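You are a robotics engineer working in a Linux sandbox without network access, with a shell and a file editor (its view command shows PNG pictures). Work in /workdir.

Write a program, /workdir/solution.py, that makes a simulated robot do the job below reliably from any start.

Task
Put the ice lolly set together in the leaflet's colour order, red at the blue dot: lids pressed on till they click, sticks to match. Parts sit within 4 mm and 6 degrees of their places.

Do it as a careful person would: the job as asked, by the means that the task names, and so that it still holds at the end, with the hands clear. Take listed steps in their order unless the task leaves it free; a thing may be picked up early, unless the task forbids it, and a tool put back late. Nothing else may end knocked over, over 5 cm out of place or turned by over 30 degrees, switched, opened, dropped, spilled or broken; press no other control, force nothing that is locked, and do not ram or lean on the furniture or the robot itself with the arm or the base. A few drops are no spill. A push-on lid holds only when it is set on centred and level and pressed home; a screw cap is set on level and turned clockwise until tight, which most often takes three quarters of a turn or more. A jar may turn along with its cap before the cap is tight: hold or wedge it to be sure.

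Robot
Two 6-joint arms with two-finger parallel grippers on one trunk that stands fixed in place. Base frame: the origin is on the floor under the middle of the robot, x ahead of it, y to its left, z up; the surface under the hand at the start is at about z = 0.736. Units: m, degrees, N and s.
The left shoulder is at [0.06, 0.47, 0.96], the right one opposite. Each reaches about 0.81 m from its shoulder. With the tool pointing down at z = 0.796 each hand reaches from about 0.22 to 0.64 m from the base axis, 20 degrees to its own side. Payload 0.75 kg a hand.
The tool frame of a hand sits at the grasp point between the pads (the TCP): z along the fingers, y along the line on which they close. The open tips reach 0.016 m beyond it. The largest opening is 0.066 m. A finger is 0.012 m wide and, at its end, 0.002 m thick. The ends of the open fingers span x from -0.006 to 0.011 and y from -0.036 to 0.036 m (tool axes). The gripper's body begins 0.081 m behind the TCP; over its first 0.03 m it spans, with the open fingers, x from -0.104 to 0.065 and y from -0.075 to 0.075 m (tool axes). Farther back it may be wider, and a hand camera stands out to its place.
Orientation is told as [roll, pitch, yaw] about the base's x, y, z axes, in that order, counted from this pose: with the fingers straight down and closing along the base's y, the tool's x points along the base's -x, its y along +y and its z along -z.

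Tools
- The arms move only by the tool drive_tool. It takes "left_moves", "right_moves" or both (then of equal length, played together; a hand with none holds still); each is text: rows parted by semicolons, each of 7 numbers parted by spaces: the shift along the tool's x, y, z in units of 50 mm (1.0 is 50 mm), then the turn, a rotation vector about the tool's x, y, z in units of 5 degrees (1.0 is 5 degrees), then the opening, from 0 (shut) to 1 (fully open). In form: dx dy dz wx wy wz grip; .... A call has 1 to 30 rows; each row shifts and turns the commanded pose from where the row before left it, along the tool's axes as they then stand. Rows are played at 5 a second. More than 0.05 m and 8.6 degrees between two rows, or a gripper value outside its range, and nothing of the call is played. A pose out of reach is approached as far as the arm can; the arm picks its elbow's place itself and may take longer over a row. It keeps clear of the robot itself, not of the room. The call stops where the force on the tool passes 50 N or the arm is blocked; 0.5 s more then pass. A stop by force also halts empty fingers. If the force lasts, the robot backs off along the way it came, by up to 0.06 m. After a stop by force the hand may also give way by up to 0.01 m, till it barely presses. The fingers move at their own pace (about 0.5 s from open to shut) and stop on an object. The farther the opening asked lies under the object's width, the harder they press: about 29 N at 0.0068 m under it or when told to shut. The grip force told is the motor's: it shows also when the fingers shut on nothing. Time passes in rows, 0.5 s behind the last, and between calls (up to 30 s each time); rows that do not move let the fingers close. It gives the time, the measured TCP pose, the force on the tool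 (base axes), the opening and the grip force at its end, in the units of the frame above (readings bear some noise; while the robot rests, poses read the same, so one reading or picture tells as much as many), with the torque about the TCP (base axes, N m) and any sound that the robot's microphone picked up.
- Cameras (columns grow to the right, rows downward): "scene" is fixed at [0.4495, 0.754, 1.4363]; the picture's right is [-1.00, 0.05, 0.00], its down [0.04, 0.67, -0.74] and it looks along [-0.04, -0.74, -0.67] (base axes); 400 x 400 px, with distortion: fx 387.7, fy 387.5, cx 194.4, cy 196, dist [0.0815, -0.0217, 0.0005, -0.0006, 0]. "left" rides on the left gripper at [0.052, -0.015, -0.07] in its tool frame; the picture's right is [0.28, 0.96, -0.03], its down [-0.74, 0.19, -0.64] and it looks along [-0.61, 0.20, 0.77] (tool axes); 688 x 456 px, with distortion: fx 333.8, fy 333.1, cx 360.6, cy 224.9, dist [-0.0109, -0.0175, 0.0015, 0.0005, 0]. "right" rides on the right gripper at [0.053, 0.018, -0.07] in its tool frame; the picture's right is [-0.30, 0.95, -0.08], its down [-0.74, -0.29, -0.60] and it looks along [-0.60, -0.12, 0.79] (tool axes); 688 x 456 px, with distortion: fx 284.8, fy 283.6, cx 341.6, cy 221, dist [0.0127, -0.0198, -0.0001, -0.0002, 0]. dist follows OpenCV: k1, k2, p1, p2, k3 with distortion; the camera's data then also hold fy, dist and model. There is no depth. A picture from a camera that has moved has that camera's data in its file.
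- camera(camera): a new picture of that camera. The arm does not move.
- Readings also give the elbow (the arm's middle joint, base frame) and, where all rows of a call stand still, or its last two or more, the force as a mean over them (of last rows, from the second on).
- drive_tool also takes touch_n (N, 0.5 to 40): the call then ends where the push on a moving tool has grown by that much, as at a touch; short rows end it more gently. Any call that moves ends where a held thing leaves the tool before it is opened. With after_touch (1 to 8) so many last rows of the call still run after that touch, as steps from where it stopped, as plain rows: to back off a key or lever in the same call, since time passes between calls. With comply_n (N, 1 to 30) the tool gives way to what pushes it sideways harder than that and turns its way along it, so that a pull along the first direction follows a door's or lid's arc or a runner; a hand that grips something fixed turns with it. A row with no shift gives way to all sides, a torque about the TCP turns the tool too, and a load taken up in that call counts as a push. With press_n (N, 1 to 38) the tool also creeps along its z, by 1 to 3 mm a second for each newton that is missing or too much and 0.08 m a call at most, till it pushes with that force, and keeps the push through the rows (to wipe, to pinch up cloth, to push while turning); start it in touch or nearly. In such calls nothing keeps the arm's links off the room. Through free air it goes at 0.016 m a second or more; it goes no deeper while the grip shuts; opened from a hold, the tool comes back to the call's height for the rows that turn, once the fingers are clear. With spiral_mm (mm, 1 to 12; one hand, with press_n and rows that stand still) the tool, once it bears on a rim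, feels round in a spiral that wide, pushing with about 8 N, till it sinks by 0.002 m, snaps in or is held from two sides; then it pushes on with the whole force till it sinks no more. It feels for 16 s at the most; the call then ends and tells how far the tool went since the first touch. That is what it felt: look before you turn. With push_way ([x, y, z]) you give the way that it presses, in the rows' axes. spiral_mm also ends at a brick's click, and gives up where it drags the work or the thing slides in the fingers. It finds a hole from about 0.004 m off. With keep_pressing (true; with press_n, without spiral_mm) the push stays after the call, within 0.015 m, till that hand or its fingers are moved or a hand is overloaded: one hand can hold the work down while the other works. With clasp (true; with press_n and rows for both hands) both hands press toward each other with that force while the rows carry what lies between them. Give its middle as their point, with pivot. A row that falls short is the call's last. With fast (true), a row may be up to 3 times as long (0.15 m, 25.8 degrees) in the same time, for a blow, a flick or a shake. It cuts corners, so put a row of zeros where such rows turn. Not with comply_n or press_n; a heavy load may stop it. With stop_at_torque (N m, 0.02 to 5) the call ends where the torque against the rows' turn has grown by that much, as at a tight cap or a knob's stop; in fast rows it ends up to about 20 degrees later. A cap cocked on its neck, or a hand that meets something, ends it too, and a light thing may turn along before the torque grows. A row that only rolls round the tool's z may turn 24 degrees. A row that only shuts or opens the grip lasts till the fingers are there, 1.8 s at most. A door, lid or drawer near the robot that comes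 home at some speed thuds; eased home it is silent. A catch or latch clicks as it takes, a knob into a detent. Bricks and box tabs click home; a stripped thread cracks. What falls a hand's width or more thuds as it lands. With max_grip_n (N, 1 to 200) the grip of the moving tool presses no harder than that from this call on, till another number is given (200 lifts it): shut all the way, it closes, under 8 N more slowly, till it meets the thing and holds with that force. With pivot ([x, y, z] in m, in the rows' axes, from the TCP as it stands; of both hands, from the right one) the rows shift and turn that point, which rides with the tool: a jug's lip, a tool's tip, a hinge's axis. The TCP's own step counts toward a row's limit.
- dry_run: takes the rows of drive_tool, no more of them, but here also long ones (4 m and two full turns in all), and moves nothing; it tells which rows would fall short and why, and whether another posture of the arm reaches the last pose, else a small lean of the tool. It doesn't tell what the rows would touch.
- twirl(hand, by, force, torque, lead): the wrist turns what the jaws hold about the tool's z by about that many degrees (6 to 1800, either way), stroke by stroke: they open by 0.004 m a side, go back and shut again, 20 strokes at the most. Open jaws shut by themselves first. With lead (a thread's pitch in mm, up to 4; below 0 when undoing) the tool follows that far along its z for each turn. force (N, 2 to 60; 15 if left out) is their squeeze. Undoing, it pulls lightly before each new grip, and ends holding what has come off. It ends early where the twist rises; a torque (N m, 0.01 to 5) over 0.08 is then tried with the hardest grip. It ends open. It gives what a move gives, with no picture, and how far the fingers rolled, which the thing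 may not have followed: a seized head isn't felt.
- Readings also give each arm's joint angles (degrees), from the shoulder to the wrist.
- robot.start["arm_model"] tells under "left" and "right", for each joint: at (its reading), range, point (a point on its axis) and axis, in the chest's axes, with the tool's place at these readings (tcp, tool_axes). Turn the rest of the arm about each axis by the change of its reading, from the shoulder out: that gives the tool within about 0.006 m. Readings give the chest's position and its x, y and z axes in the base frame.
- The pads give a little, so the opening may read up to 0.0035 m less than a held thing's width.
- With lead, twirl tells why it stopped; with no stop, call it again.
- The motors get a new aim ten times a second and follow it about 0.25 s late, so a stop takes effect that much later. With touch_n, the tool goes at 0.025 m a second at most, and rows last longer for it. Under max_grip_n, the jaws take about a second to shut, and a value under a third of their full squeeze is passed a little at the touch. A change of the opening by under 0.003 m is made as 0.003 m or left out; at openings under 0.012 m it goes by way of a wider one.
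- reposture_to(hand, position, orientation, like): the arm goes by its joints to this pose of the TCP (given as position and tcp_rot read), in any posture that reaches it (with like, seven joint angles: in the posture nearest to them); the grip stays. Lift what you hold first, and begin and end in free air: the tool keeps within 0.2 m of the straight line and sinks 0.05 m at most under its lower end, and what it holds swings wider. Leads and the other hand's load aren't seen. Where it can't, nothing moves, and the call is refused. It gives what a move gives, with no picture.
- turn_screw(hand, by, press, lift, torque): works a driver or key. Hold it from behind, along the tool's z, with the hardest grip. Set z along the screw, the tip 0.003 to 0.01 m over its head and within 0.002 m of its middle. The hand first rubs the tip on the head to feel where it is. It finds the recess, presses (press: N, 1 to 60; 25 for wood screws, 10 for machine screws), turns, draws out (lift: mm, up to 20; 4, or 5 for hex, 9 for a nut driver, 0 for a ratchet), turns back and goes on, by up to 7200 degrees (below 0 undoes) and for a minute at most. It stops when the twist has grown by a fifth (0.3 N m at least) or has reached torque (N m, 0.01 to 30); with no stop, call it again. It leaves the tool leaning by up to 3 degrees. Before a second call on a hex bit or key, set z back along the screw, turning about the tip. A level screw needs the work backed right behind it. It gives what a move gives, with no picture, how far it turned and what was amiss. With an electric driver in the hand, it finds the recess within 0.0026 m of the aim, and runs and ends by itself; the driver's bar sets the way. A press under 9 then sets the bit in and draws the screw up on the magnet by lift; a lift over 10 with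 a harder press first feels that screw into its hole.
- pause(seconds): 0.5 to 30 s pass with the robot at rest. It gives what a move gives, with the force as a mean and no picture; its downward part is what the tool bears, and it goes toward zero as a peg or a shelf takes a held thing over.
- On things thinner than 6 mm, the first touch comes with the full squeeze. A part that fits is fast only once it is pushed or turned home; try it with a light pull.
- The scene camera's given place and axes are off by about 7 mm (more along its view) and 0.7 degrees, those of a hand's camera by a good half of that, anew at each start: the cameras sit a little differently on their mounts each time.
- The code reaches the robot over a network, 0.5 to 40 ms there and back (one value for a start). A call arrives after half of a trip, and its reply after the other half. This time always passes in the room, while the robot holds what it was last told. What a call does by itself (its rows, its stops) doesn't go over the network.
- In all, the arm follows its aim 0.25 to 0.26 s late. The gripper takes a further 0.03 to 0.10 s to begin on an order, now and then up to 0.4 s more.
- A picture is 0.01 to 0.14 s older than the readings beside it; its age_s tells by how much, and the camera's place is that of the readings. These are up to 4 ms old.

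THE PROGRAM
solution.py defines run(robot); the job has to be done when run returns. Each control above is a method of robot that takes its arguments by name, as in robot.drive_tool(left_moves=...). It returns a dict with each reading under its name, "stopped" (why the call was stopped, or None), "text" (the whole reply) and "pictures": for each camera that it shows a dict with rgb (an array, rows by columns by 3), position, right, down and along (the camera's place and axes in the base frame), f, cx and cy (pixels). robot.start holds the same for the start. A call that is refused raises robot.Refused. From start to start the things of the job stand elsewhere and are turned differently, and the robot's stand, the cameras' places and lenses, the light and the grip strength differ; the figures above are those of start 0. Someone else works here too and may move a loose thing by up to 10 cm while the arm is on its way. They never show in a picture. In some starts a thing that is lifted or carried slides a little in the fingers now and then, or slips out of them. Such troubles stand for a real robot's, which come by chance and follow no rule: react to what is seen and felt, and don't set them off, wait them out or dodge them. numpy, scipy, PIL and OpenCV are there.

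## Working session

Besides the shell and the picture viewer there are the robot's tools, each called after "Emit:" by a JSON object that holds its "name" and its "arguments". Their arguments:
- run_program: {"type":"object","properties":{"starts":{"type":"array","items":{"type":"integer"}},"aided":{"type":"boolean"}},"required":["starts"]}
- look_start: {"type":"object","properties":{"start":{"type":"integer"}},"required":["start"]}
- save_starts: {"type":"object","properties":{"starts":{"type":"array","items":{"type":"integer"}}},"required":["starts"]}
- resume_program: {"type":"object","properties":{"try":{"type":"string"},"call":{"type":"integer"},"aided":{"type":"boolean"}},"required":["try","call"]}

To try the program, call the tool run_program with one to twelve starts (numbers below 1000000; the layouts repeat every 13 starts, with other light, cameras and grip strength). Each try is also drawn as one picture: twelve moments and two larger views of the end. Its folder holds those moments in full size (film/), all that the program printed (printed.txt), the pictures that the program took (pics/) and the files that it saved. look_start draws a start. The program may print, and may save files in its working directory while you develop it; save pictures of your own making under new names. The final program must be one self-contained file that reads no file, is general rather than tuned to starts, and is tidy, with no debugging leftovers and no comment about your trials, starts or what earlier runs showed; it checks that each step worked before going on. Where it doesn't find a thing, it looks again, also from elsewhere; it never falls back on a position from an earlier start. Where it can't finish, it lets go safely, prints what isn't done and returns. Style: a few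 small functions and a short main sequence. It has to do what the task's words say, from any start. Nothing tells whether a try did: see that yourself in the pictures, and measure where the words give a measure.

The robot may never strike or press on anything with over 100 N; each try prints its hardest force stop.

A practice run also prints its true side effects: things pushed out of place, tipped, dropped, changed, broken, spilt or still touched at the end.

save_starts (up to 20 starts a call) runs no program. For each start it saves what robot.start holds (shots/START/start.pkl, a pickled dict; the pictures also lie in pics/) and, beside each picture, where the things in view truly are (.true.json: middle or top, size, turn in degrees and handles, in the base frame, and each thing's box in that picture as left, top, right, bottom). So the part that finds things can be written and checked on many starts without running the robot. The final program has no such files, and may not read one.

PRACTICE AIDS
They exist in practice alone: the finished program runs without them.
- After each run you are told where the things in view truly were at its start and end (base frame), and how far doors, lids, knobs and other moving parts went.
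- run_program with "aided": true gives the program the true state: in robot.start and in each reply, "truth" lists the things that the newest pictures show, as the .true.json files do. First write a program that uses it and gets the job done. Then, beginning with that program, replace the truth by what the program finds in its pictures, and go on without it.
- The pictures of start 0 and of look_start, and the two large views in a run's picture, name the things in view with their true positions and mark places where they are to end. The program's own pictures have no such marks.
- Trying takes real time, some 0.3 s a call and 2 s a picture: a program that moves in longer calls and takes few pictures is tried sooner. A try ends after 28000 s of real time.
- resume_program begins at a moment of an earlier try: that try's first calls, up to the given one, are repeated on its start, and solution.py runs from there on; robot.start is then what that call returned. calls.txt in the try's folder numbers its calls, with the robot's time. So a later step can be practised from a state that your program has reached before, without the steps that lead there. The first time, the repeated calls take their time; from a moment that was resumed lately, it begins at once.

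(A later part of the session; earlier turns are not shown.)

```bash
cd /workdir; mkdir -p tmp; python3 -c "
import json,glob
for s in range(20):
    th={}
    for c in ['scene','left','right']:
        for t in json.load(open(f'shots/{s}/pics/000_{c}.true.json'))['things']:
            th[(t['name'],tuple(t['centre']))]=t
    print('start',s)
    for k in sorted(th):
        t=th[k]; print('  ',t['name'].ljust(20),t['centre'],t['size'],t['yaw'],t['tilt'],t['foot_top_z'], {a:b for a,b in t.items() if a not in ('name','centre','size','yaw','tilt','foot_top_z','box')} or '')
" | head -330
python3 -c "
import cv2,numpy as np
ims=[cv2.imread(f'shots/{s}/pics/000_scene.png') for s in range(20)]
cv2.imwrite('tmp/m.png',np.vstack([np.hstack(ims[i*4:i*4+4]) for i in range(3)]))
"
```

```text
start 0
   blue drip lid        [0.556, -0.083, 0.745] [0.057, 0.036, 0.018] 3.0 0 [0.736, 0.754] 
   blue lolly stick     [0.547, 0.11, 0.802] [0.025, 0.009, 0.115] -91.0 2 [0.745, 0.86] 
   green drip lid       [0.376, -0.219, 0.745] [0.057, 0.036, 0.018] -9.0 0 [0.736, 0.754] 
   green lolly stick    [0.545, 0.004, 0.802] [0.025, 0.009, 0.115] -91.0 2 [0.745, 0.86] 
   lolly mould          [0.395, 0.359, 0.782] [0.049, 0.028, 0.09] -9.0 0 [0.736, 0.827] 
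   lolly mould          [0.481, 0.313, 0.782] [0.049, 0.028, 0.09] 172.0 0 [0.736, 0.827] 
   lolly mould          [0.496, 0.402, 0.782] [0.049, 0.028, 0.09] -5.0 0 [0.736, 0.827] 
   lolly mould          [0.576, 0.262, 0.782] [0.049, 0.028, 0.09] 148.0 0 [0.736, 0.827] 
   lolly stand          [0.361, 0.069, 0.763] [0.31, 0.085, 0.053] -76.0 0 [0.736, 0.79] 
   red drip lid         [0.505, -0.21, 0.745] [0.057, 0.036, 0.018] 46.0 0 [0.736, 0.754] 
   red lolly stick      [0.548, 0.163, 0.802] [0.025, 0.009, 0.115] -91.0 2 [0.745, 0.86] 
   stick holder         [0.545, 0.083, 0.757] [0.213, 0.064, 0.04] -91.0 0 [0.736, 0.777] 
   yellow drip lid      [0.301, -0.084, 0.745] [0.057, 0.036, 0.018] -168.0 0 [0.736, 0.754] 
   yellow lolly stick   [0.546, 0.057, 0.802] [0.025, 0.009, 0.115] -91.0 2 [0.745, 0.86] 
start 1
   blue drip lid        [0.594, -0.303, 0.742] [0.053, 0.033, 0.017] -177.0 0 [0.733, 0.75] 
   blue lolly stick     [0.573, -0.076, 0.794] [0.023, 0.008, 0.106] -79.0 2 [0.741, 0.847] 
   green drip lid       [0.38, -0.39, 0.742] [0.053, 0.033, 0.017] -43.0 0 [0.733, 0.75] 
   green lolly stick    [0.575, -0.174, 0.794] [0.023, 0.008, 0.106] -69.0 3 [0.741, 0.847] 
   leaflet              [0.748, -0.139, 0.859] [0.399, 0.183, 0.252] -93.0 0 [0.733, 0.985] 
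   lolly mould          [0.414, 0.159, 0.775] [0.045, 0.025, 0.083] 104.0 0 [0.733, 0.816] 
   lolly mould          [0.464, 0.301, 0.775] [0.045, 0.025, 0.083] -9.0 0 [0.733, 0.816] 
   lolly mould          [0.477, 0.062, 0.775] [0.045, 0.025, 0.083] 50.0 0 [0.733, 0.816] 
   lolly mould          [0.584, 0.28, 0.775] [0.045, 0.025, 0.083] 173.0 0 [0.733, 0.816] 
   lolly stand          [0.393, -0.069, 0.758] [0.285, 0.078, 0.049] -38.0 0 [0.733, 0.782] 
   red drip lid         [0.504, -0.349, 0.742] [0.053, 0.033, 0.017] -2.0 0 [0.733, 0.75] 
   red lolly stick      [0.579, -0.124, 0.794] [0.023, 0.008, 0.106] -79.0 2 [0.741, 0.847] 
   stick holder         [0.586, -0.148, 0.752] [0.195, 0.059, 0.037] -79.0 0 [0.733, 0.77] 
   yellow drip lid      [0.401, -0.292, 0.742] [0.053, 0.033, 0.017] -161.0 0 [0.733, 0.75] 
   yellow lolly stick   [0.602, -0.22, 0.794] [0.023, 0.008, 0.106] -79.0 2 [0.741, 0.847] 
start 2
   blue drip lid        [0.476, -0.276, 0.748] [0.058, 0.036, 0.018] -100.0 0 [0.739, 0.757] 
   blue lolly stick     [0.615, -0.008, 0.805] [0.025, 0.009, 0.115] 83.0 2 [0.748, 0.863] 
   green drip lid       [0.374, -0.233, 0.748] [0.058, 0.036, 0.018] -152.0 0 [0.739, 0.757] 
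   green lolly stick    [0.637, 0.151, 0.805] [0.025, 0.009, 0.115] -97.0 2 [0.748, 0.863] 
   lolly mould          [0.341, 0.274, 0.785] [0.049, 0.028, 0.091] 66.0 0 [0.739, 0.83] 
   lolly mould          [0.411, 0.382, 0.785] [0.049, 0.028, 0.091] 94.0 0 [0.739, 0.83] 
   lolly mould          [0.477, 0.335, 0.785] [0.049, 0.028, 0.091] 93.0 0 [0.739, 0.83] 
   lolly mould          [0.489, 0.434, 0.785] [0.049, 0.028, 0.091] -65.0 0 [0.739, 0.83] 
   lolly stand          [0.398, 0.048, 0.766] [0.312, 0.086, 0.053] -154.0 0 [0.739, 0.793] 
   red drip lid         [0.667, -0.314, 0.748] [0.058, 0.036, 0.018] -26.0 0 [0.739, 0.757] 
   red lolly stick      [0.627, 0.098, 0.805] [0.025, 0.009, 0.115] -97.0 2 [0.748, 0.863] 
   yellow drip lid      [0.584, -0.173, 0.748] [0.058, 0.036, 0.018] 113.0 0 [0.739, 0.757] 
   yellow lolly stick   [0.624, 0.045, 0.805] [0.025, 0.009, 0.115] 83.0 2 [0.748, 0.863] 
start 3
   blue drip lid        [0.477, -0.202, 0.755] [0.052, 0.033, 0.016] -110.0 0 [0.747, 0.763] 
   blue lolly stick     [0.566, -0.023, 0.806] [0.023, 0.008, 0.104] -105.0 2 [0.754, 0.858] 
   green drip lid       [0.527, -0.295, 0.755] [0.052, 0.033, 0.016] -168.0 0 [0.747, 0.763] 
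   green lolly stick    [0.591, 0.07, 0.806] [0.023, 0.008, 0.104] -105.0 2 [0.754, 0.858] 
   lolly mould          [0.457, 0.305, 0.787] [0.044, 0.025, 0.082] -40.0 0 [0.747, 0.828] 
   lolly mould          [0.5, 0.235, 0.787] [0.044, 0.025, 0.082] 114.0 0 [0.747, 0.828] 
   lolly mould          [0.661, 0.168, 0.787] [0.044, 0.025, 0.082] -165.0 0 [0.747, 0.828] 
   lolly mould          [0.688, 0.291, 0.787] [0.044, 0.025, 0.082] 35.0 0 [0.747, 0.828] 
   lolly stand          [0.339, -0.087, 0.771] [0.281, 0.077, 0.048] 86.0 0 [0.747, 0.795] 
   red drip lid         [0.605, -0.257, 0.755] [0.052, 0.033, 0.016] 154.0 0 [0.747, 0.763] 
   red lolly stick      [0.576, 0.025, 0.806] [0.023, 0.008, 0.104] -105.0 2 [0.754, 0.858] 
   stick holder         [0.571, 0.001, 0.765] [0.192, 0.058, 0.037] -105.0 0 [0.747, 0.783] 
   yellow drip lid      [0.429, -0.375, 0.755] [0.052, 0.033, 0.016] -103.0 0 [0.747, 0.763] 
   yellow lolly stick   [0.553, -0.069, 0.806] [0.023, 0.008, 0.104] -105.0 2 [0.754, 0.858] 
start 4
   blue drip lid        [0.51, -0.092, 0.739] [0.054, 0.034, 0.017] 111.0 0 [0.731, 0.748] 
   blue lolly stick     [0.564, 0.117, 0.793] [0.023, 0.008, 0.107] 81.0 2 [0.739, 0.846] 
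   green drip lid       [0.581, -0.296, 0.739] [0.054, 0.034, 0.017] 41.0 0 [0.731, 0.748] 
   green lolly stick    [0.575, 0.166, 0.793] [0.023, 0.008, 0.107] -99.0 2 [0.739, 0.846] 
   lolly mould          [0.492, 0.346, 0.773] [0.046, 0.026, 0.084] 164.0 0 [0.731, 0.815] 
   lolly mould          [0.538, 0.26, 0.773] [0.046, 0.026, 0.084] -157.0 0 [0.731, 0.815] 
   lolly mould          [0.628, 0.296, 0.773] [0.046, 0.026, 0.084] -168.0 0 [0.731, 0.815] 
   lolly mould          [0.662, 0.074, 0.773] [0.046, 0.026, 0.084] -87.0 0 [0.731, 0.815] 
   lolly stand          [0.377, 0.064, 0.756] [0.29, 0.079, 0.05] -89.0 0 [0.731, 0.781] 
   red drip lid         [0.451, -0.197, 0.739] [0.054, 0.034, 0.017] -111.0 0 [0.731, 0.748] 
   red lolly stick      [0.542, 0.073, 0.793] [0.023, 0.008, 0.107] 77.0 3 [0.739, 0.846] 
   stick holder         [0.561, 0.093, 0.75] [0.199, 0.06, 0.038] -99.0 0 [0.731, 0.769] 
   yellow drip lid      [0.568, -0.176, 0.739] [0.054, 0.034, 0.017] 98.0 0 [0.731, 0.748] 
   yellow lolly stick   [0.55, 0.019, 0.793] [0.023, 0.008, 0.107] -99.0 2 [0.739, 0.846] 
start 5
   blue drip lid        [0.423, -0.308, 0.754] [0.053, 0.034, 0.017] 49.0 0 [0.746, 0.763] 
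   blue lolly stick     [0.597, 0.019, 0.807] [0.023, 0.008, 0.107] 86.0 2 [0.754, 0.861] 
   green drip lid       [0.298, -0.212, 0.754] [0.053, 0.034, 0.017] 138.0 0 [0.746, 0.763] 
   green lolly stick    [0.603, 0.068, 0.807] [0.023, 0.008, 0.107] -94.0 2 [0.754, 0.861] 
   leaflet              [0.766, 0.055, 0.878] [0.417, 0.191, 0.264] -83.0 0 [0.746, 1.01] 
   lolly mould          [0.38, 0.119, 0.788] [0.045, 0.026, 0.084] -153.0 0 [0.746, 0.83] 
   lolly mould          [0.423, 0.259, 0.788] [0.045, 0.026, 0.084] -15.0 0 [0.746, 0.83] 
   lolly mould          [0.526, 0.059, 0.788] [0.045, 0.026, 0.084] -107.0 0 [0.746, 0.83] 
   lolly mould          [0.529, 0.186, 0.788] [0.045, 0.026, 0.084] -25.0 0 [0.746, 0.83] 
   lolly stand          [0.408, -0.062, 0.771] [0.288, 0.079, 0.049] 97.0 0 [0.746, 0.795] 
   red drip lid         [0.55, -0.143, 0.754] [0.053, 0.034, 0.017] 11.0 0 [0.746, 0.763] 
   red lolly stick      [0.597, -0.03, 0.807] [0.023, 0.008, 0.107] 86.0 2 [0.754, 0.861] 
   stick holder         [0.597, -0.006, 0.765] [0.198, 0.059, 0.038] -94.0 0 [0.746, 0.784] 
   yellow drip lid      [0.712, -0.251, 0.754] [0.053, 0.034, 0.017] 134.0 0 [0.746, 0.763] 
   yellow lolly stick   [0.594, -0.08, 0.807] [0.023, 0.008, 0.107] -94.0 2 [0.754, 0.861] 
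start 6
   blue drip lid        [0.468, -0.226, 0.748] [0.051, 0.032, 0.016] 95.0 0 [0.74, 0.756] 
   blue lolly stick     [0.494, 0.032, 0.798] [0.022, 0.008, 0.101] 125.0 2 [0.747, 0.849] 
   green drip lid       [0.564, -0.277, 0.748] [0.051, 0.032, 0.016] -59.0 0 [0.74, 0.756] 
   green lolly stick    [0.47, 0.072, 0.798] [0.022, 0.008, 0.101] -55.0 2 [0.747, 0.849] 
   lolly mould          [0.43, 0.296, 0.78] [0.043, 0.024, 0.08] -76.0 0 [0.74, 0.82] 
   lolly mould          [0.452, 0.38, 0.78] [0.043, 0.024, 0.08] -114.0 0 [0.74, 0.82] 
   lolly mould          [0.547, 0.213, 0.78] [0.043, 0.024, 0.08] 115.0 0 [0.74, 0.82] 
   lolly mould          [0.6, 0.452, 0.78] [0.043, 0.024, 0.08] -81.0 0 [0.74, 0.82] 
   lolly stand          [0.3, 0.089, 0.763] [0.274, 0.075, 0.047] -82.0 0 [0.74, 0.787] 
   red drip lid         [0.538, -0.154, 0.748] [0.051, 0.032, 0.016] 25.0 0 [0.74, 0.756] 
   red lolly stick      [0.523, -0.005, 0.798] [0.022, 0.008, 0.101] 125.0 2 [0.747, 0.849] 
   stick holder         [0.509, 0.013, 0.758] [0.188, 0.056, 0.036] -55.0 0 [0.74, 0.776] 
   yellow drip lid      [0.678, -0.196, 0.748] [0.051, 0.032, 0.016] -34.0 0 [0.74, 0.756] 
   yellow lolly stick   [0.55, -0.044, 0.798] [0.022, 0.008, 0.101] -55.0 2 [0.747, 0.849] 
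start 7
   blue drip lid        [0.588, -0.226, 0.744] [0.052, 0.033, 0.016] 59.0 0 [0.736, 0.752] 
   blue lolly stick     [0.603, 0.112, 0.795] [0.023, 0.008, 0.104] -80.0 2 [0.743, 0.847] 
   green drip lid       [0.399, -0.066, 0.744] [0.052, 0.033, 0.016] -113.0 0 [0.736, 0.752] 
   green lolly stick    [0.583, 0.205, 0.795] [0.023, 0.008, 0.104] -78.0 1 [0.743, 0.847] 
   lolly mould          [0.39, 0.314, 0.777] [0.044, 0.025, 0.082] 13.0 0 [0.736, 0.818] 
   lolly mould          [0.4, 0.44, 0.777] [0.044, 0.025, 0.082] -168.0 0 [0.736, 0.818] 
   lolly mould          [0.52, 0.294, 0.777] [0.044, 0.025, 0.082] -61.0 0 [0.736, 0.818] 
   lolly mould          [0.558, 0.518, 0.777] [0.044, 0.025, 0.082] -139.0 0 [0.736, 0.818] 
   lolly stand          [0.422, 0.107, 0.76] [0.281, 0.077, 0.048] -39.0 0 [0.736, 0.784] 
   red drip lid         [0.481, -0.234, 0.744] [0.052, 0.033, 0.016] -80.0 0 [0.736, 0.752] 
   red lolly stick      [0.612, 0.064, 0.795] [0.023, 0.008, 0.104] 100.0 2 [0.743, 0.847] 
   stick holder         [0.597, 0.135, 0.754] [0.192, 0.058, 0.037] -80.0 0 [0.736, 0.772] 
   yellow drip lid      [0.539, -0.103, 0.744] [0.052, 0.033, 0.016] -6.0 0 [0.736, 0.752] 
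   yellow lolly stick   [0.592, 0.158, 0.795] [0.023, 0.008, 0.104] 100.0 2 [0.743, 0.847] 
start 8
   blue drip lid        [0.361, -0.276, 0.753] [0.055, 0.035, 0.017] -26.0 0 [0.744, 0.761] 
   blue lolly stick     [0.593, 0.01, 0.807] [0.024, 0.008, 0.111] -94.0 2 [0.752, 0.863] 
   green drip lid       [0.567, -0.194, 0.753] [0.055, 0.035, 0.017] 35.0 0 [0.744, 0.761] 
   green lolly stick    [0.6, 0.113, 0.807] [0.024, 0.008, 0.111] -94.0 2 [0.752, 0.863] 
   lolly mould          [0.348, 0.337, 0.787] [0.047, 0.027, 0.087] -33.0 0 [0.744, 0.831] 
   lolly mould          [0.504, 0.349, 0.787] [0.047, 0.027, 0.087] -12.0 0 [0.744, 0.831] 
   lolly mould          [0.528, 0.201, 0.787] [0.047, 0.027, 0.087] -133.0 0 [0.744, 0.831] 
   lolly mould          [0.557, 0.271, 0.787] [0.047, 0.027, 0.087] 53.0 0 [0.744, 0.831] 
   lolly stand          [0.36, 0.057, 0.769] [0.3, 0.082, 0.051] -47.0 0 [0.744, 0.795] 
   red drip lid         [0.436, -0.223, 0.753] [0.055, 0.035, 0.017] 149.0 0 [0.744, 0.761] 
   red lolly stick      [0.596, 0.062, 0.807] [0.024, 0.008, 0.111] -94.0 2 [0.752, 0.863] 
   stick holder         [0.596, 0.036, 0.763] [0.205, 0.062, 0.039] -94.0 0 [0.744, 0.783] 
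   yellow drip lid      [0.653, -0.128, 0.753] [0.055, 0.035, 0.017] -75.0 0 [0.744, 0.761] 
   yellow lolly stick   [0.589, -0.041, 0.807] [0.024, 0.008, 0.111] -94.0 2 [0.752, 0.863] 
start 9
   blue drip lid        [0.467, -0.14, 0.752] [0.055, 0.035, 0.017] 164.0 0 [0.744, 0.761] 
   blue lolly stick     [0.563, -0.005, 0.807] [0.024, 0.008, 0.11] -100.0 2 [0.752, 0.862] 
   green drip lid       [0.568, -0.348, 0.752] [0.055, 0.035, 0.017] 159.0 0 [0.744, 0.761] 
   green lolly stick    [0.581, 0.096, 0.807] [0.024, 0.008, 0.11] -100.0 2 [0.752, 0.862] 
   leaflet              [0.775, 0.094, 0.879] [0.43, 0.197, 0.271] -83.0 0 [0.744, 1.015] 
   lolly mould          [0.336, 0.173, 0.787] [0.047, 0.027, 0.087] -57.0 0 [0.744, 0.831] 
   lolly mould          [0.372, 0.316, 0.787] [0.047, 0.027, 0.087] -179.0 0 [0.744, 0.831] 
   lolly mould          [0.505, 0.263, 0.787] [0.047, 0.027, 0.087] 132.0 0 [0.744, 0.831] 
   lolly mould          [0.527, 0.16, 0.787] [0.047, 0.027, 0.087] -24.0 0 [0.744, 0.831] 
   lolly stand          [0.44, 0.054, 0.769] [0.299, 0.082, 0.051] 92.0 0 [0.744, 0.795] 
   red drip lid         [0.372, -0.176, 0.752] [0.055, 0.035, 0.017] 164.0 0 [0.744, 0.761] 
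   red lolly stick      [0.569, 0.046, 0.807] [0.024, 0.008, 0.11] -100.0 2 [0.752, 0.862] 
   stick holder         [0.566, 0.021, 0.763] [0.205, 0.061, 0.039] -100.0 0 [0.744, 0.783] 
   yellow drip lid      [0.57, -0.146, 0.752] [0.055, 0.035, 0.017] 88.0 0 [0.744, 0.761] 
   yellow lolly stick   [0.551, -0.054, 0.807] [0.024, 0.008, 0.11] -100.0 2 [0.752, 0.862] 
start 10
   blue drip lid        [0.542, -0.297, 0.751] [0.054, 0.034, 0.017] -163.0 0 [0.742, 0.76] 
   blue lolly stick     [0.586, 0.087, 0.805] [0.024, 0.008, 0.109] -91.0 4 [0.75, 0.86] 
   green drip lid       [0.674, -0.287, 0.751] [0.054, 0.034, 0.017] 53.0 0 [0.742, 0.76] 
   green lolly stick    [0.596, -0.012, 0.805] [0.024, 0.008, 0.109] -93.0 2 [0.75, 0.86] 
   lolly mould          [0.377, 0.194, 0.785] [0.046, 0.026, 0.086] -65.0 0 [0.742, 0.828] 
   lolly mould          [0.42, 0.403, 0.785] [0.046, 0.026, 0.086] 101.0 0 [0.742, 0.828] 
   lolly mould          [0.498, 0.167, 0.785] [0.046, 0.026, 0.086] 27.0 0 [0.742, 0.828] 
   lolly mould          [0.502, 0.278, 0.785] [0.046, 0.026, 0.086] 127.0 0 [0.742, 0.828] 
   lolly stand          [0.393, -0.071, 0.768] [0.294, 0.081, 0.05] -82.0 0 [0.742, 0.793] 
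   red drip lid         [0.352, -0.345, 0.751] [0.054, 0.034, 0.017] -13.0 0 [0.742, 0.76] 
   red lolly stick      [0.596, 0.039, 0.805] [0.024, 0.008, 0.109] -93.0 2 [0.75, 0.86] 
   stick holder         [0.596, 0.014, 0.762] [0.202, 0.06, 0.038] -93.0 0 [0.742, 0.781] 
   yellow drip lid      [0.593, -0.157, 0.751] [0.054, 0.034, 0.017] -30.0 0 [0.742, 0.76] 
   yellow lolly stick   [0.59, -0.062, 0.805] [0.024, 0.008, 0.109] -93.0 2 [0.75, 0.86] 
start 11
   blue drip lid        [0.49, -0.247, 0.758] [0.058, 0.037, 0.018] 90.0 0 [0.749, 0.767] 
   blue lolly stick     [0.583, 0.08, 0.816] [0.025, 0.009, 0.117] -85.0 2 [0.757, 0.874] 
   green drip lid       [0.587, -0.183, 0.758] [0.058, 0.037, 0.018] 25.0 0 [0.749, 0.767] 
   green lolly stick    [0.574, 0.187, 0.816] [0.025, 0.009, 0.117] -85.0 2 [0.757, 0.874] 
   lolly mould          [0.362, 0.354, 0.795] [0.05, 0.028, 0.092] 22.0 0 [0.749, 0.84] 
   lolly mould          [0.575, 0.265, 0.795] [0.05, 0.028, 0.092] 86.0 0 [0.749, 0.84] 
   lolly mould          [0.643, 0.23, 0.795] [0.05, 0.028, 0.092] -75.0 0 [0.749, 0.84] 
   lolly mould          [0.66, 0.167, 0.795] [0.05, 0.028, 0.092] -180.0 0 [0.749, 0.84] 
   lolly stand          [0.345, 0.155, 0.776] [0.315, 0.086, 0.054] -30.0 0 [0.749, 0.803] 
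   red drip lid         [0.358, -0.04, 0.758] [0.058, 0.037, 0.018] 159.0 0 [0.749, 0.767] 
   red lolly stick      [0.575, 0.133, 0.816] [0.025, 0.009, 0.117] -85.0 2 [0.757, 0.874] 
   stick holder         [0.579, 0.107, 0.769] [0.216, 0.065, 0.041] -85.0 0 [0.749, 0.79] 
   yellow drip lid      [0.561, -0.052, 0.758] [0.058, 0.037, 0.018] -20.0 0 [0.749, 0.767] 
   yellow lolly stick   [0.585, 0.026, 0.816] [0.025, 0.009, 0.117] -85.0 2 [0.757, 0.874] 
start 12
   blue drip lid        [0.394, -0.202, 0.745] [0.054, 0.034, 0.017] -171.0 0 [0.737, 0.754] 
   blue lolly stick     [0.569, 0.143, 0.798] [0.023, 0.008, 0.107] 91.0 2 [0.745, 0.852] 
   green drip lid       [0.5, -0.236, 0.745] [0.054, 0.034, 0.017] 67.0 0 [0.737, 0.754] 
   green lolly stick    [0.571, 0.193, 0.798] [0.023, 0.008, 0.107] -89.0 2 [0.745, 0.852] 
   lolly mould          [0.439, 0.215, 0.779] [0.046, 0.026, 0.084] 13.0 0 [0.737, 0.821] 
   lolly mould          [0.505, 0.2, 0.779] [0.046, 0.026, 0.084] -94.0 0 [0.737, 0.821] 
   lolly mould          [0.507, 0.332, 0.779] [0.046, 0.026, 0.084] -150.0 0 [0.737, 0.821] 
   lolly mould          [0.612, 0.436, 0.779] [0.046, 0.026, 0.084] 60.0 0 [0.737, 0.821] 
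   lolly stand          [0.371, 0.028, 0.762] [0.29, 0.079, 0.05] -13.0 0 [0.737, 0.786] 
   red drip lid         [0.535, -0.14, 0.745] [0.054, 0.034, 0.017] 174.0 0 [0.737, 0.754] 
   red lolly stick      [0.573, 0.093, 0.798] [0.023, 0.008, 0.107] 91.0 2 [0.745, 0.852] 
   stick holder         [0.571, 0.118, 0.756] [0.199, 0.06, 0.038] -89.0 0 [0.737, 0.775] 
   yellow drip lid      [0.555, -0.073, 0.745] [0.054, 0.034, 0.017] 169.0 0 [0.737, 0.754] 
   yellow lolly stick   [0.573, 0.044, 0.798] [0.023, 0.008, 0.107] -89.0 2 [0.745, 0.852] 
start 13
   blue drip lid        [0.556, -0.083, 0.745] [0.057, 0.036, 0.018] 3.0 0 [0.736, 0.754] 
   blue lolly stick     [0.547, 0.11, 0.802] [0.025, 0.009, 0.115] -91.0 2 [0.745, 0.86] 
   green drip lid       [0.376, -0.219, 0.745] [0.057, 0.036, 0.018] -9.0 0 [0.736, 0.754] 
   green lolly stick    [0.545, 0.004, 0.802] [0.025, 0.009, 0.115] -91.0 2 [0.745, 0.86] 
   lolly mould          [0.395, 0.359, 0.782] [0.049, 0.028, 0.09] -9.0 0 [0.736, 0.827] 
   lolly mould          [0.481, 0.313, 0.782] [0.049, 0.028, 0.09] 172.0 0 [0.736, 0.827] 
   lolly mould          [0.496, 0.402, 0.782] [0.049, 0.028, 0.09] -5.0 0 [0.736, 0.827] 
   lolly mould          [0.576, 0.262, 0.782] [0.049, 0.028, 0.09] 148.0 0 [0.736, 0.827] 
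   lolly stand          [0.361, 0.069, 0.763] [0.31, 0.085, 0.053] -76.0 0 [0.736, 0.79] 
   red drip lid         [0.505, -0.21, 0.745] [0.057, 0.036, 0.018] 46.0 0 [0.736, 0.754] 
   red lolly stick      [0.548, 0.163, 0.802] [0.025, 0.009, 0.115] -91.0 2 [0.745, 0.86] 
   stick holder         [0.545, 0.083, 0.757] [0.213, 0.064, 0.04] -91.0 0 [0.736, 0.777] 
   yellow drip lid      [0.301, -0.084, 0.745] [0.057, 0.036, 0.018] -168.0 0 [0.736, 0.754] 
   yellow lolly stick   [0.546, 0.057, 0.802] [0.025, 0.009, 0.115] -91.0 2 [0.745, 0.86] 
start 14
   blue drip lid        [0.594, -0.303, 0.742] [0.053, 0.033, 0.017] -177.0 0 [0.733, 0.75] 
   blue lolly stick     [0.573, -0.076, 0.794] [0.023, 0.008, 0.106] -79.0 2 [0.741, 0.847] 
   green drip lid       [0.38, -0.39, 0.742] [0.053, 0.033, 0.017] -43.0 0 [0.733, 0.75] 
   green lolly stick    [0.575, -0.174, 0.794] [0.023, 0.008, 0.106] -69.0 3 [0.741, 0.847] 
   leaflet              [0.748, -0.139, 0.859] [0.399, 0.183, 0.252] -93.0 0 [0.733, 0.985] 
   lolly mould          [0.414, 0.159, 0.775] [0.045, 0.025, 0.083] 104.0 0 [0.733, 0.816] 
   lolly mould          [0.464, 0.301, 0.775] [0.045, 0.025, 0.083] -9.0 0 [0.733, 0.816] 
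   lolly mould          [0.477, 0.062, 0.775] [0.045, 0.025, 0.083] 50.0 0 [0.733, 0.816] 
   lolly mould          [0.584, 0.28, 0.775] [0.045, 0.025, 0.083] 173.0 0 [0.733, 0.816] 
   lolly stand          [0.393, -0.069, 0.758] [0.285, 0.078, 0.049] -38.0 0 [0.733, 0.782] 
   red drip lid         [0.504, -0.349, 0.742] [0.053, 0.033, 0.017] -2.0 0 [0.733, 0.75] 
   red lolly stick      [0.579, -0.124, 0.794] [0.023, 0.008, 0.106] -79.0 2 [0.741, 0.847] 
   stick holder         [0.586, -0.148, 0.752] [0.195, 0.059, 0.037] -79.0 0 [0.733, 0.77] 
   yellow drip lid      [0.401, -0.292, 0.742] [0.053, 0.033, 0.017] -161.0 0 [0.733, 0.75] 
   yellow lolly stick   [0.602, -0.22, 0.794] [0.023, 0.008, 0.106] -79.0 2 [0.741, 0.847] 
start 15
   blue drip lid        [0.476, -0.276, 0.748] [0.058, 0.036, 0.018] -100.0 0 [0.739, 0.757] 
   blue lolly stick     [0.615, -0.008, 0.805] [0.025, 0.009, 0.115] 83.0 2 [0.748, 0.863] 
   green drip lid       [0.374, -0.233, 0.748] [0.058, 0.036, 0.018] -152.0 0 [0.739, 0.757] 
   green lolly stick    [0.637, 0.151, 0.805] [0.025, 0.009, 0.115] -97.0 2 [0.748, 0.863] 
   lolly mould          [0.341, 0.274, 0.785] [0.049, 0.028, 0.091] 66.0 0 [0.739, 0.83] 
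   lolly mould          [0.411, 0.382, 0.785] [0.049, 0.028, 0.091] 94.0 0 [0.739, 0.83] 
   lolly mould          [0.477, 0.335, 0.785] [0.049, 0.028, 0.091] 93.0 0 [0.739, 0.83] 
   lolly mould          [0.489, 0.434, 0.785] [0.049, 0.028, 0.091] -65.0 0 [0.739, 0.83] 
   lolly stand          [0.398, 0.048, 0.766] [0.312, 0.086, 0.053] -154.0 0 [0.739, 0.793] 
   red drip lid         [0.667, -0.314, 0.748] [0.058, 0.036, 0.018] -26.0 0 [0.739, 0.757] 
   red lolly stick      [0.627, 0.098, 0.805] [0.025, 0.009, 0.115] -97.0 2 [0.748, 0.863] 
   stick holder         [0.626, 0.072, 0.759] [0.214, 0.064, 0.041] -97.0 0 [0.739, 0.78] 
   yellow drip lid      [0.584, -0.173, 0.748] [0.058, 0.036, 0.018] 113.0 0 [0.739, 0.757] 
   yellow lolly stick   [0.624, 0.045, 0.805] [0.025, 0.009, 0.115] 83.0 2 [0.748, 0.863] 
start 16
   blue drip lid        [0.477, -0.202, 0.755] [0.052, 0.033, 0.016] -110.0 0 [0.747, 0.763] 
   blue lolly stick     [0.566, -0.023, 0.806] [0.023, 0.008, 0.104] -105.0 2 [0.754, 0.858] 
   green drip lid       [0.527, -0.295, 0.755] [0.052, 0.033, 0.016] -168.0 0 [0.747, 0.763] 
   green lolly stick    [0.591, 0.07, 0.806] [0.023, 0.008, 0.104] -105.0 2 [0.754, 0.858] 
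   lolly mould          [0.457, 0.305, 0.787] [0.044, 0.025, 0.082] -40.0 0 [0.747, 0.828] 
   lolly mould          [0.5, 0.235, 0.787] [0.044, 0.025, 0.082] 114.0 0 [0.747, 0.828] 
   lolly mould          [0.661, 0.168, 0.787] [0.044, 0.025, 0.082] -165.0 0 [0.747, 0.828] 
   lolly mould          [0.688, 0.291, 0.787] [0.044, 0.025, 0.082] 35.0 0 [0.747, 0.828] 
   lolly stand          [0.339, -0.087, 0.771] [0.281, 0.077, 0.048] 86.0 0 [0.747, 0.795] 
   red drip lid         [0.605, -0.257, 0.755] [0.052, 0.033, 0.016] 154.0 0 [0.747, 0.763] 
   red lolly stick      [0.576, 0.025, 0.806] [0.023, 0.008, 0.104] -105.0 2 [0.754, 0.858] 
   stick holder         [0.571, 0.001, 0.765] [0.192, 0.058, 0.037] -105.0 0 [0.747, 0.783] 
   yellow drip lid      [0.429, -0.375, 0.755] [0.052, 0.033, 0.016] -103.0 0 [0.747, 0.763] 
   yellow lolly stick   [0.553, -0.069, 0.806] [0.023, 0.008, 0.104] -105.0 2 [0.754, 0.858] 
start 17
   blue drip lid        [0.51, -0.092, 0.739] [0.054, 0.034, 0.017] 111.0 0 [0.731, 0.748] 
   blue lolly stick     [0.564, 0.117, 0.793] [0.023, 0.008, 0.107] 81.0 2 [0.739, 0.846] 
   green drip lid       [0.581, -0.296, 0.739] [0.054, 0.034, 0.017] 41.0 0 [0.731, 0.748] 
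   green lolly stick    [0.575, 0.166, 0.793] [0.023, 0.008, 0.107] -99.0 2 [0.739, 0.846] 
   lolly mould          [0.492, 0.346, 0.773] [0.046, 0.026, 0.084] 164.0 0 [0.731, 0.815] 
   lolly mould          [0.538, 0.26, 0.773] [0.046, 0.026, 0.084] -157.0 0 [0.731, 0.815] 
   lolly mould          [0.628, 0.296, 0.773] [0.046, 0.026, 0.084] -168.0 0 [0.731, 0.815] 
   lolly mould          [0.662, 0.074, 0.773] [0.046, 0.026, 0.084] -87.0 0 [0.731, 0.815] 
   lolly stand          [0.377, 0.064, 0.756] [0.29, 0.079, 0.05] -89.0 0 [0.731, 0.781] 
   red drip lid         [0.451, -0.197, 0.739] [0.054, 0.034, 0.017] -111.0 0 [0.731, 0.748] 
   red lolly stick      [0.542, 0.072, 0.793] [0.023, 0.008, 0.107] 77.0 3 [0.739, 0.846] 
   stick holder         [0.561, 0.093, 0.75] [0.199, 0.06, 0.038] -99.0 0 [0.731, 0.769] 
   yellow drip lid      [0.568, -0.176, 0.739] [0.054, 0.034, 0.017] 98.0 0 [0.731, 0.748] 
   yellow lolly stick   [0.55, 0.019, 0.793] [0.023, 0.008, 0.107] -99.0 2 [0.739, 0.846] 
start 18
   blue drip lid        [0.423, -0.307, 0.754] [0.053, 0.034, 0.017] 49.0 0 [0.746, 0.763] 
   blue lolly stick     [0.597, 0.019, 0.807] [0.023, 0.008, 0.107] 86.0 2 [0.754, 0.861] 
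   green drip lid       [0.298, -0.212, 0.754] [0.053, 0.034, 0.017] 138.0 0 [0.746, 0.763] 
   green lolly stick    [0.603, 0.068, 0.807] [0.023, 0.008, 0.107] -94.0 2 [0.754, 0.861] 
   lolly mould          [0.38, 0.119, 0.788] [0.045, 0.026, 0.084] -153.0 0 [0.746, 0.83] 
   lolly mould          [0.423, 0.259, 0.788] [0.045, 0.026, 0.084] -15.0 0 [0.746, 0.83] 
   lolly mould          [0.526, 0.059, 0.788] [0.045, 0.026, 0.084] -107.0 0 [0.746, 0.83] 
   lolly mould          [0.529, 0.186, 0.788] [0.045, 0.026, 0.084] -25.0 0 [0.746, 0.83] 
   lolly stand          [0.408, -0.062, 0.771] [0.288, 0.079, 0.049] 97.0 0 [0.746, 0.795] 
   red drip lid         [0.55, -0.143, 0.754] [0.053, 0.034, 0.017] 11.0 0 [0.746, 0.763] 
   red lolly stick      [0.597, -0.03, 0.807] [0.023, 0.008, 0.107] 86.0 2 [0.754, 0.861] 
   stick holder         [0.597, -0.005, 0.765] [0.198, 0.059, 0.038] -94.0 0 [0.746, 0.784] 
   yellow drip lid      [0.712, -0.251, 0.754] [0.053, 0.034, 0.017] 134.0 0 [0.746, 0.763] 
   yellow lolly stick   [0.594, -0.079, 0.807] [0.023, 0.008, 0.107] -94.0 2 [0.754, 0.861] 
start 19
   blue drip lid        [0.468, -0.226, 0.748] [0.051, 0.032, 0.016] 95.0 0 [0.74, 0.756] 
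   blue lolly stick     [0.494, 0.032, 0.798] [0.022, 0.008, 0.101] 125.0 2 [0.747, 0.849] 
   green drip lid       [0.564, -0.277, 0.748] [0.051, 0.032, 0.016] -59.0 0 [0.74, 0.756] 
   green lolly stick    [0.47, 0.072, 0.798] [0.022, 0.008, 0.101] -55.0 2 [0.747, 0.849] 
   leaflet              [0.76, 0.161, 0.877] [0.433, 0.199, 0.274] -88.0 0 [0.74, 1.013] 
   lolly mould          [0.43, 0.296, 0.78] [0.043, 0.024, 0.08] -76.0 0 [0.74, 0.82] 
   lolly mould          [0.452, 0.38, 0.78] [0.043, 0.024, 0.08] -114.0 0 [0.74, 0.82] 
   lolly mould          [0.547, 0.213, 0.78] [0.043, 0.024, 0.08] 115.0 0 [0.74, 0.82] 
   lolly mould          [0.6, 0.452, 0.78] [0.043, 0.024, 0.08] -81.0 0 [0.74, 0.82] 
   lolly stand          [0.3, 0.089, 0.763] [0.274, 0.075, 0.047] -82.0 0 [0.74, 0.787] 
   red drip lid         [0.538, -0.154, 0.748] [0.051, 0.032, 0.016] 25.0 0 [0.74, 0.756] 
   red lolly stick      [0.523, -0.005, 0.798] [0.022, 0.008, 0.101] 125.0 2 [0.747, 0.849] 
   stick holder         [0.509, 0.013, 0.758] [0.188, 0.056, 0.036] -55.0 0 [0.74, 0.776] 
   yellow drip lid      [0.678, -0.196, 0.748] [0.051, 0.032, 0.016] -34.0 0 [0.74, 0.756] 
   yellow lolly stick   [0.55, -0.044, 0.798] [0.022, 0.008, 0.101] -55.0 2 [0.747, 0.849] 
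```

View /workdir/tmp/m.png

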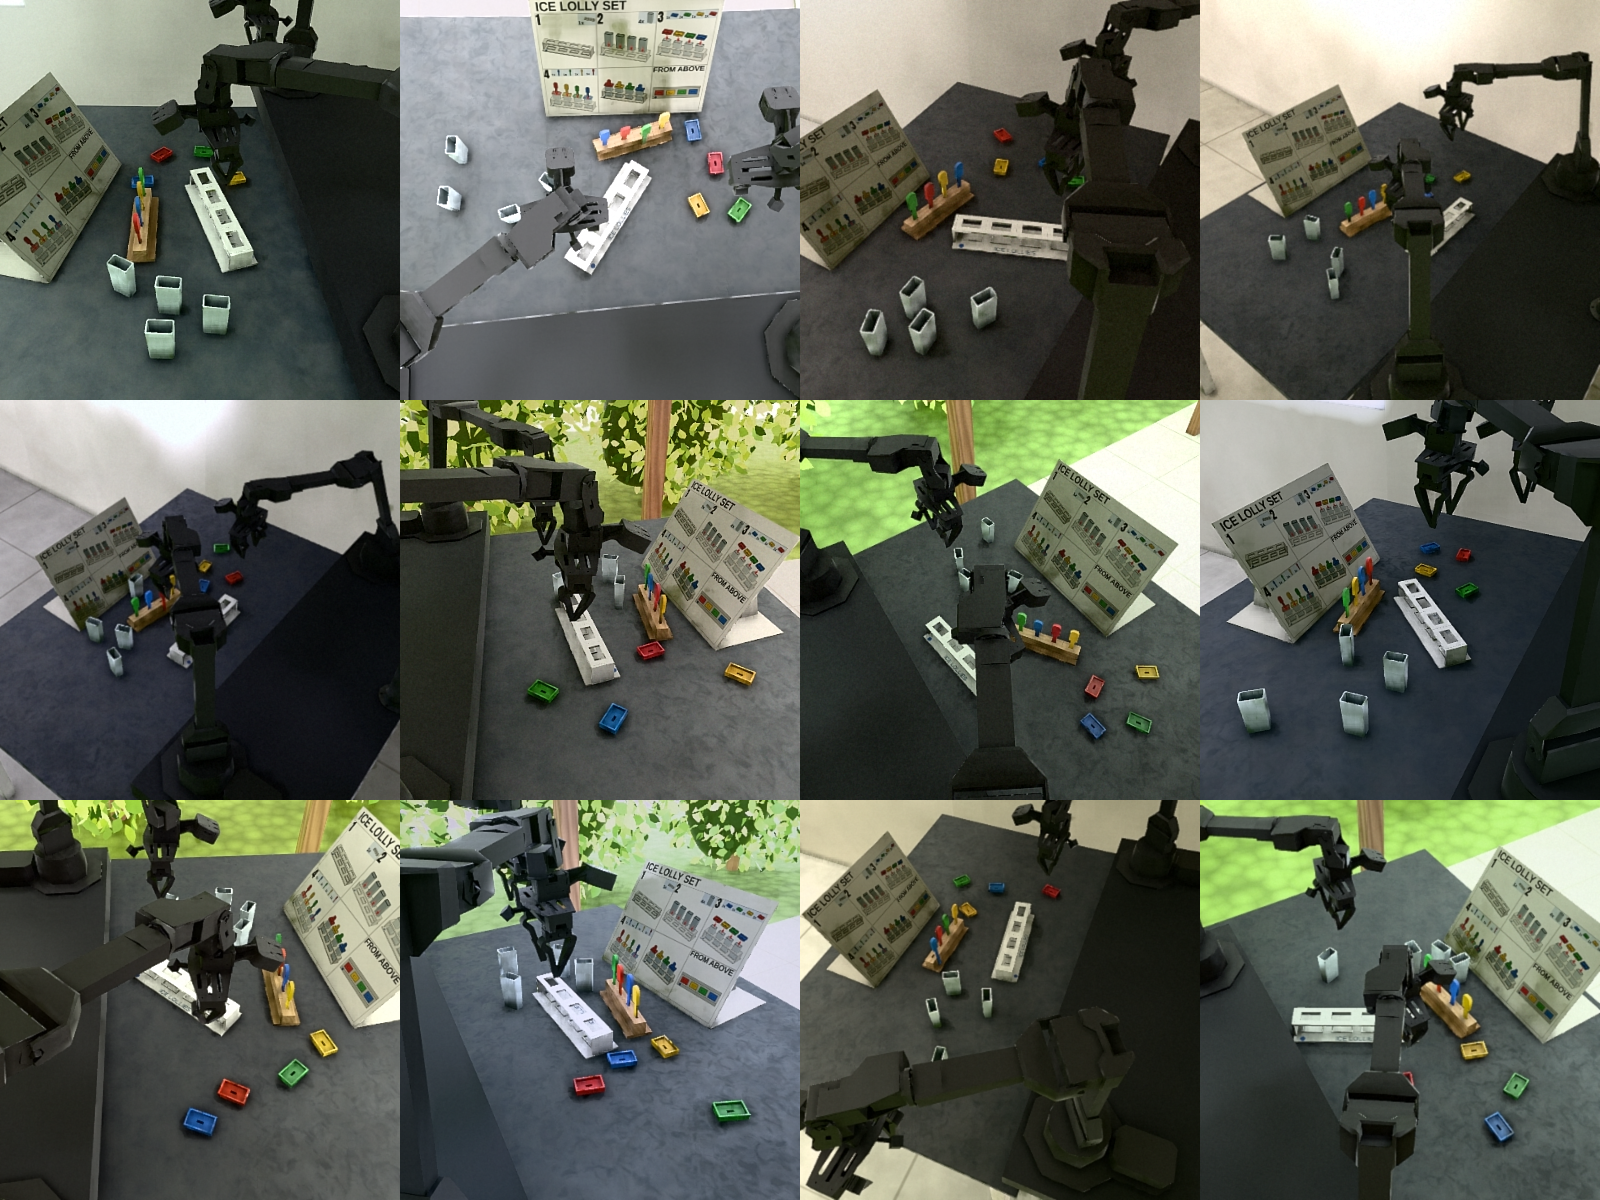

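```bash
cd /workdir; python3 -c "
import cv2,numpy as np
ims=[cv2.imread(f'shots/{s}/pics/000_right.png')[::-1,::-1] for s in range(13)]
cv2.imwrite('tmp/m.png',np.vstack([np.hstack(ims[i*3:i*3+3]) for i in range(4)]))
ims=[cv2.imread(f'shots/{s}/pics/000_left.png')[::-1,::-1] for s in range(13)]
cv2.imwrite('tmp/m2.png',np.vstack([np.hstack(ims[i*3:i*3+3]) for i in range(4)]))
"
```

```text
(no output)
```

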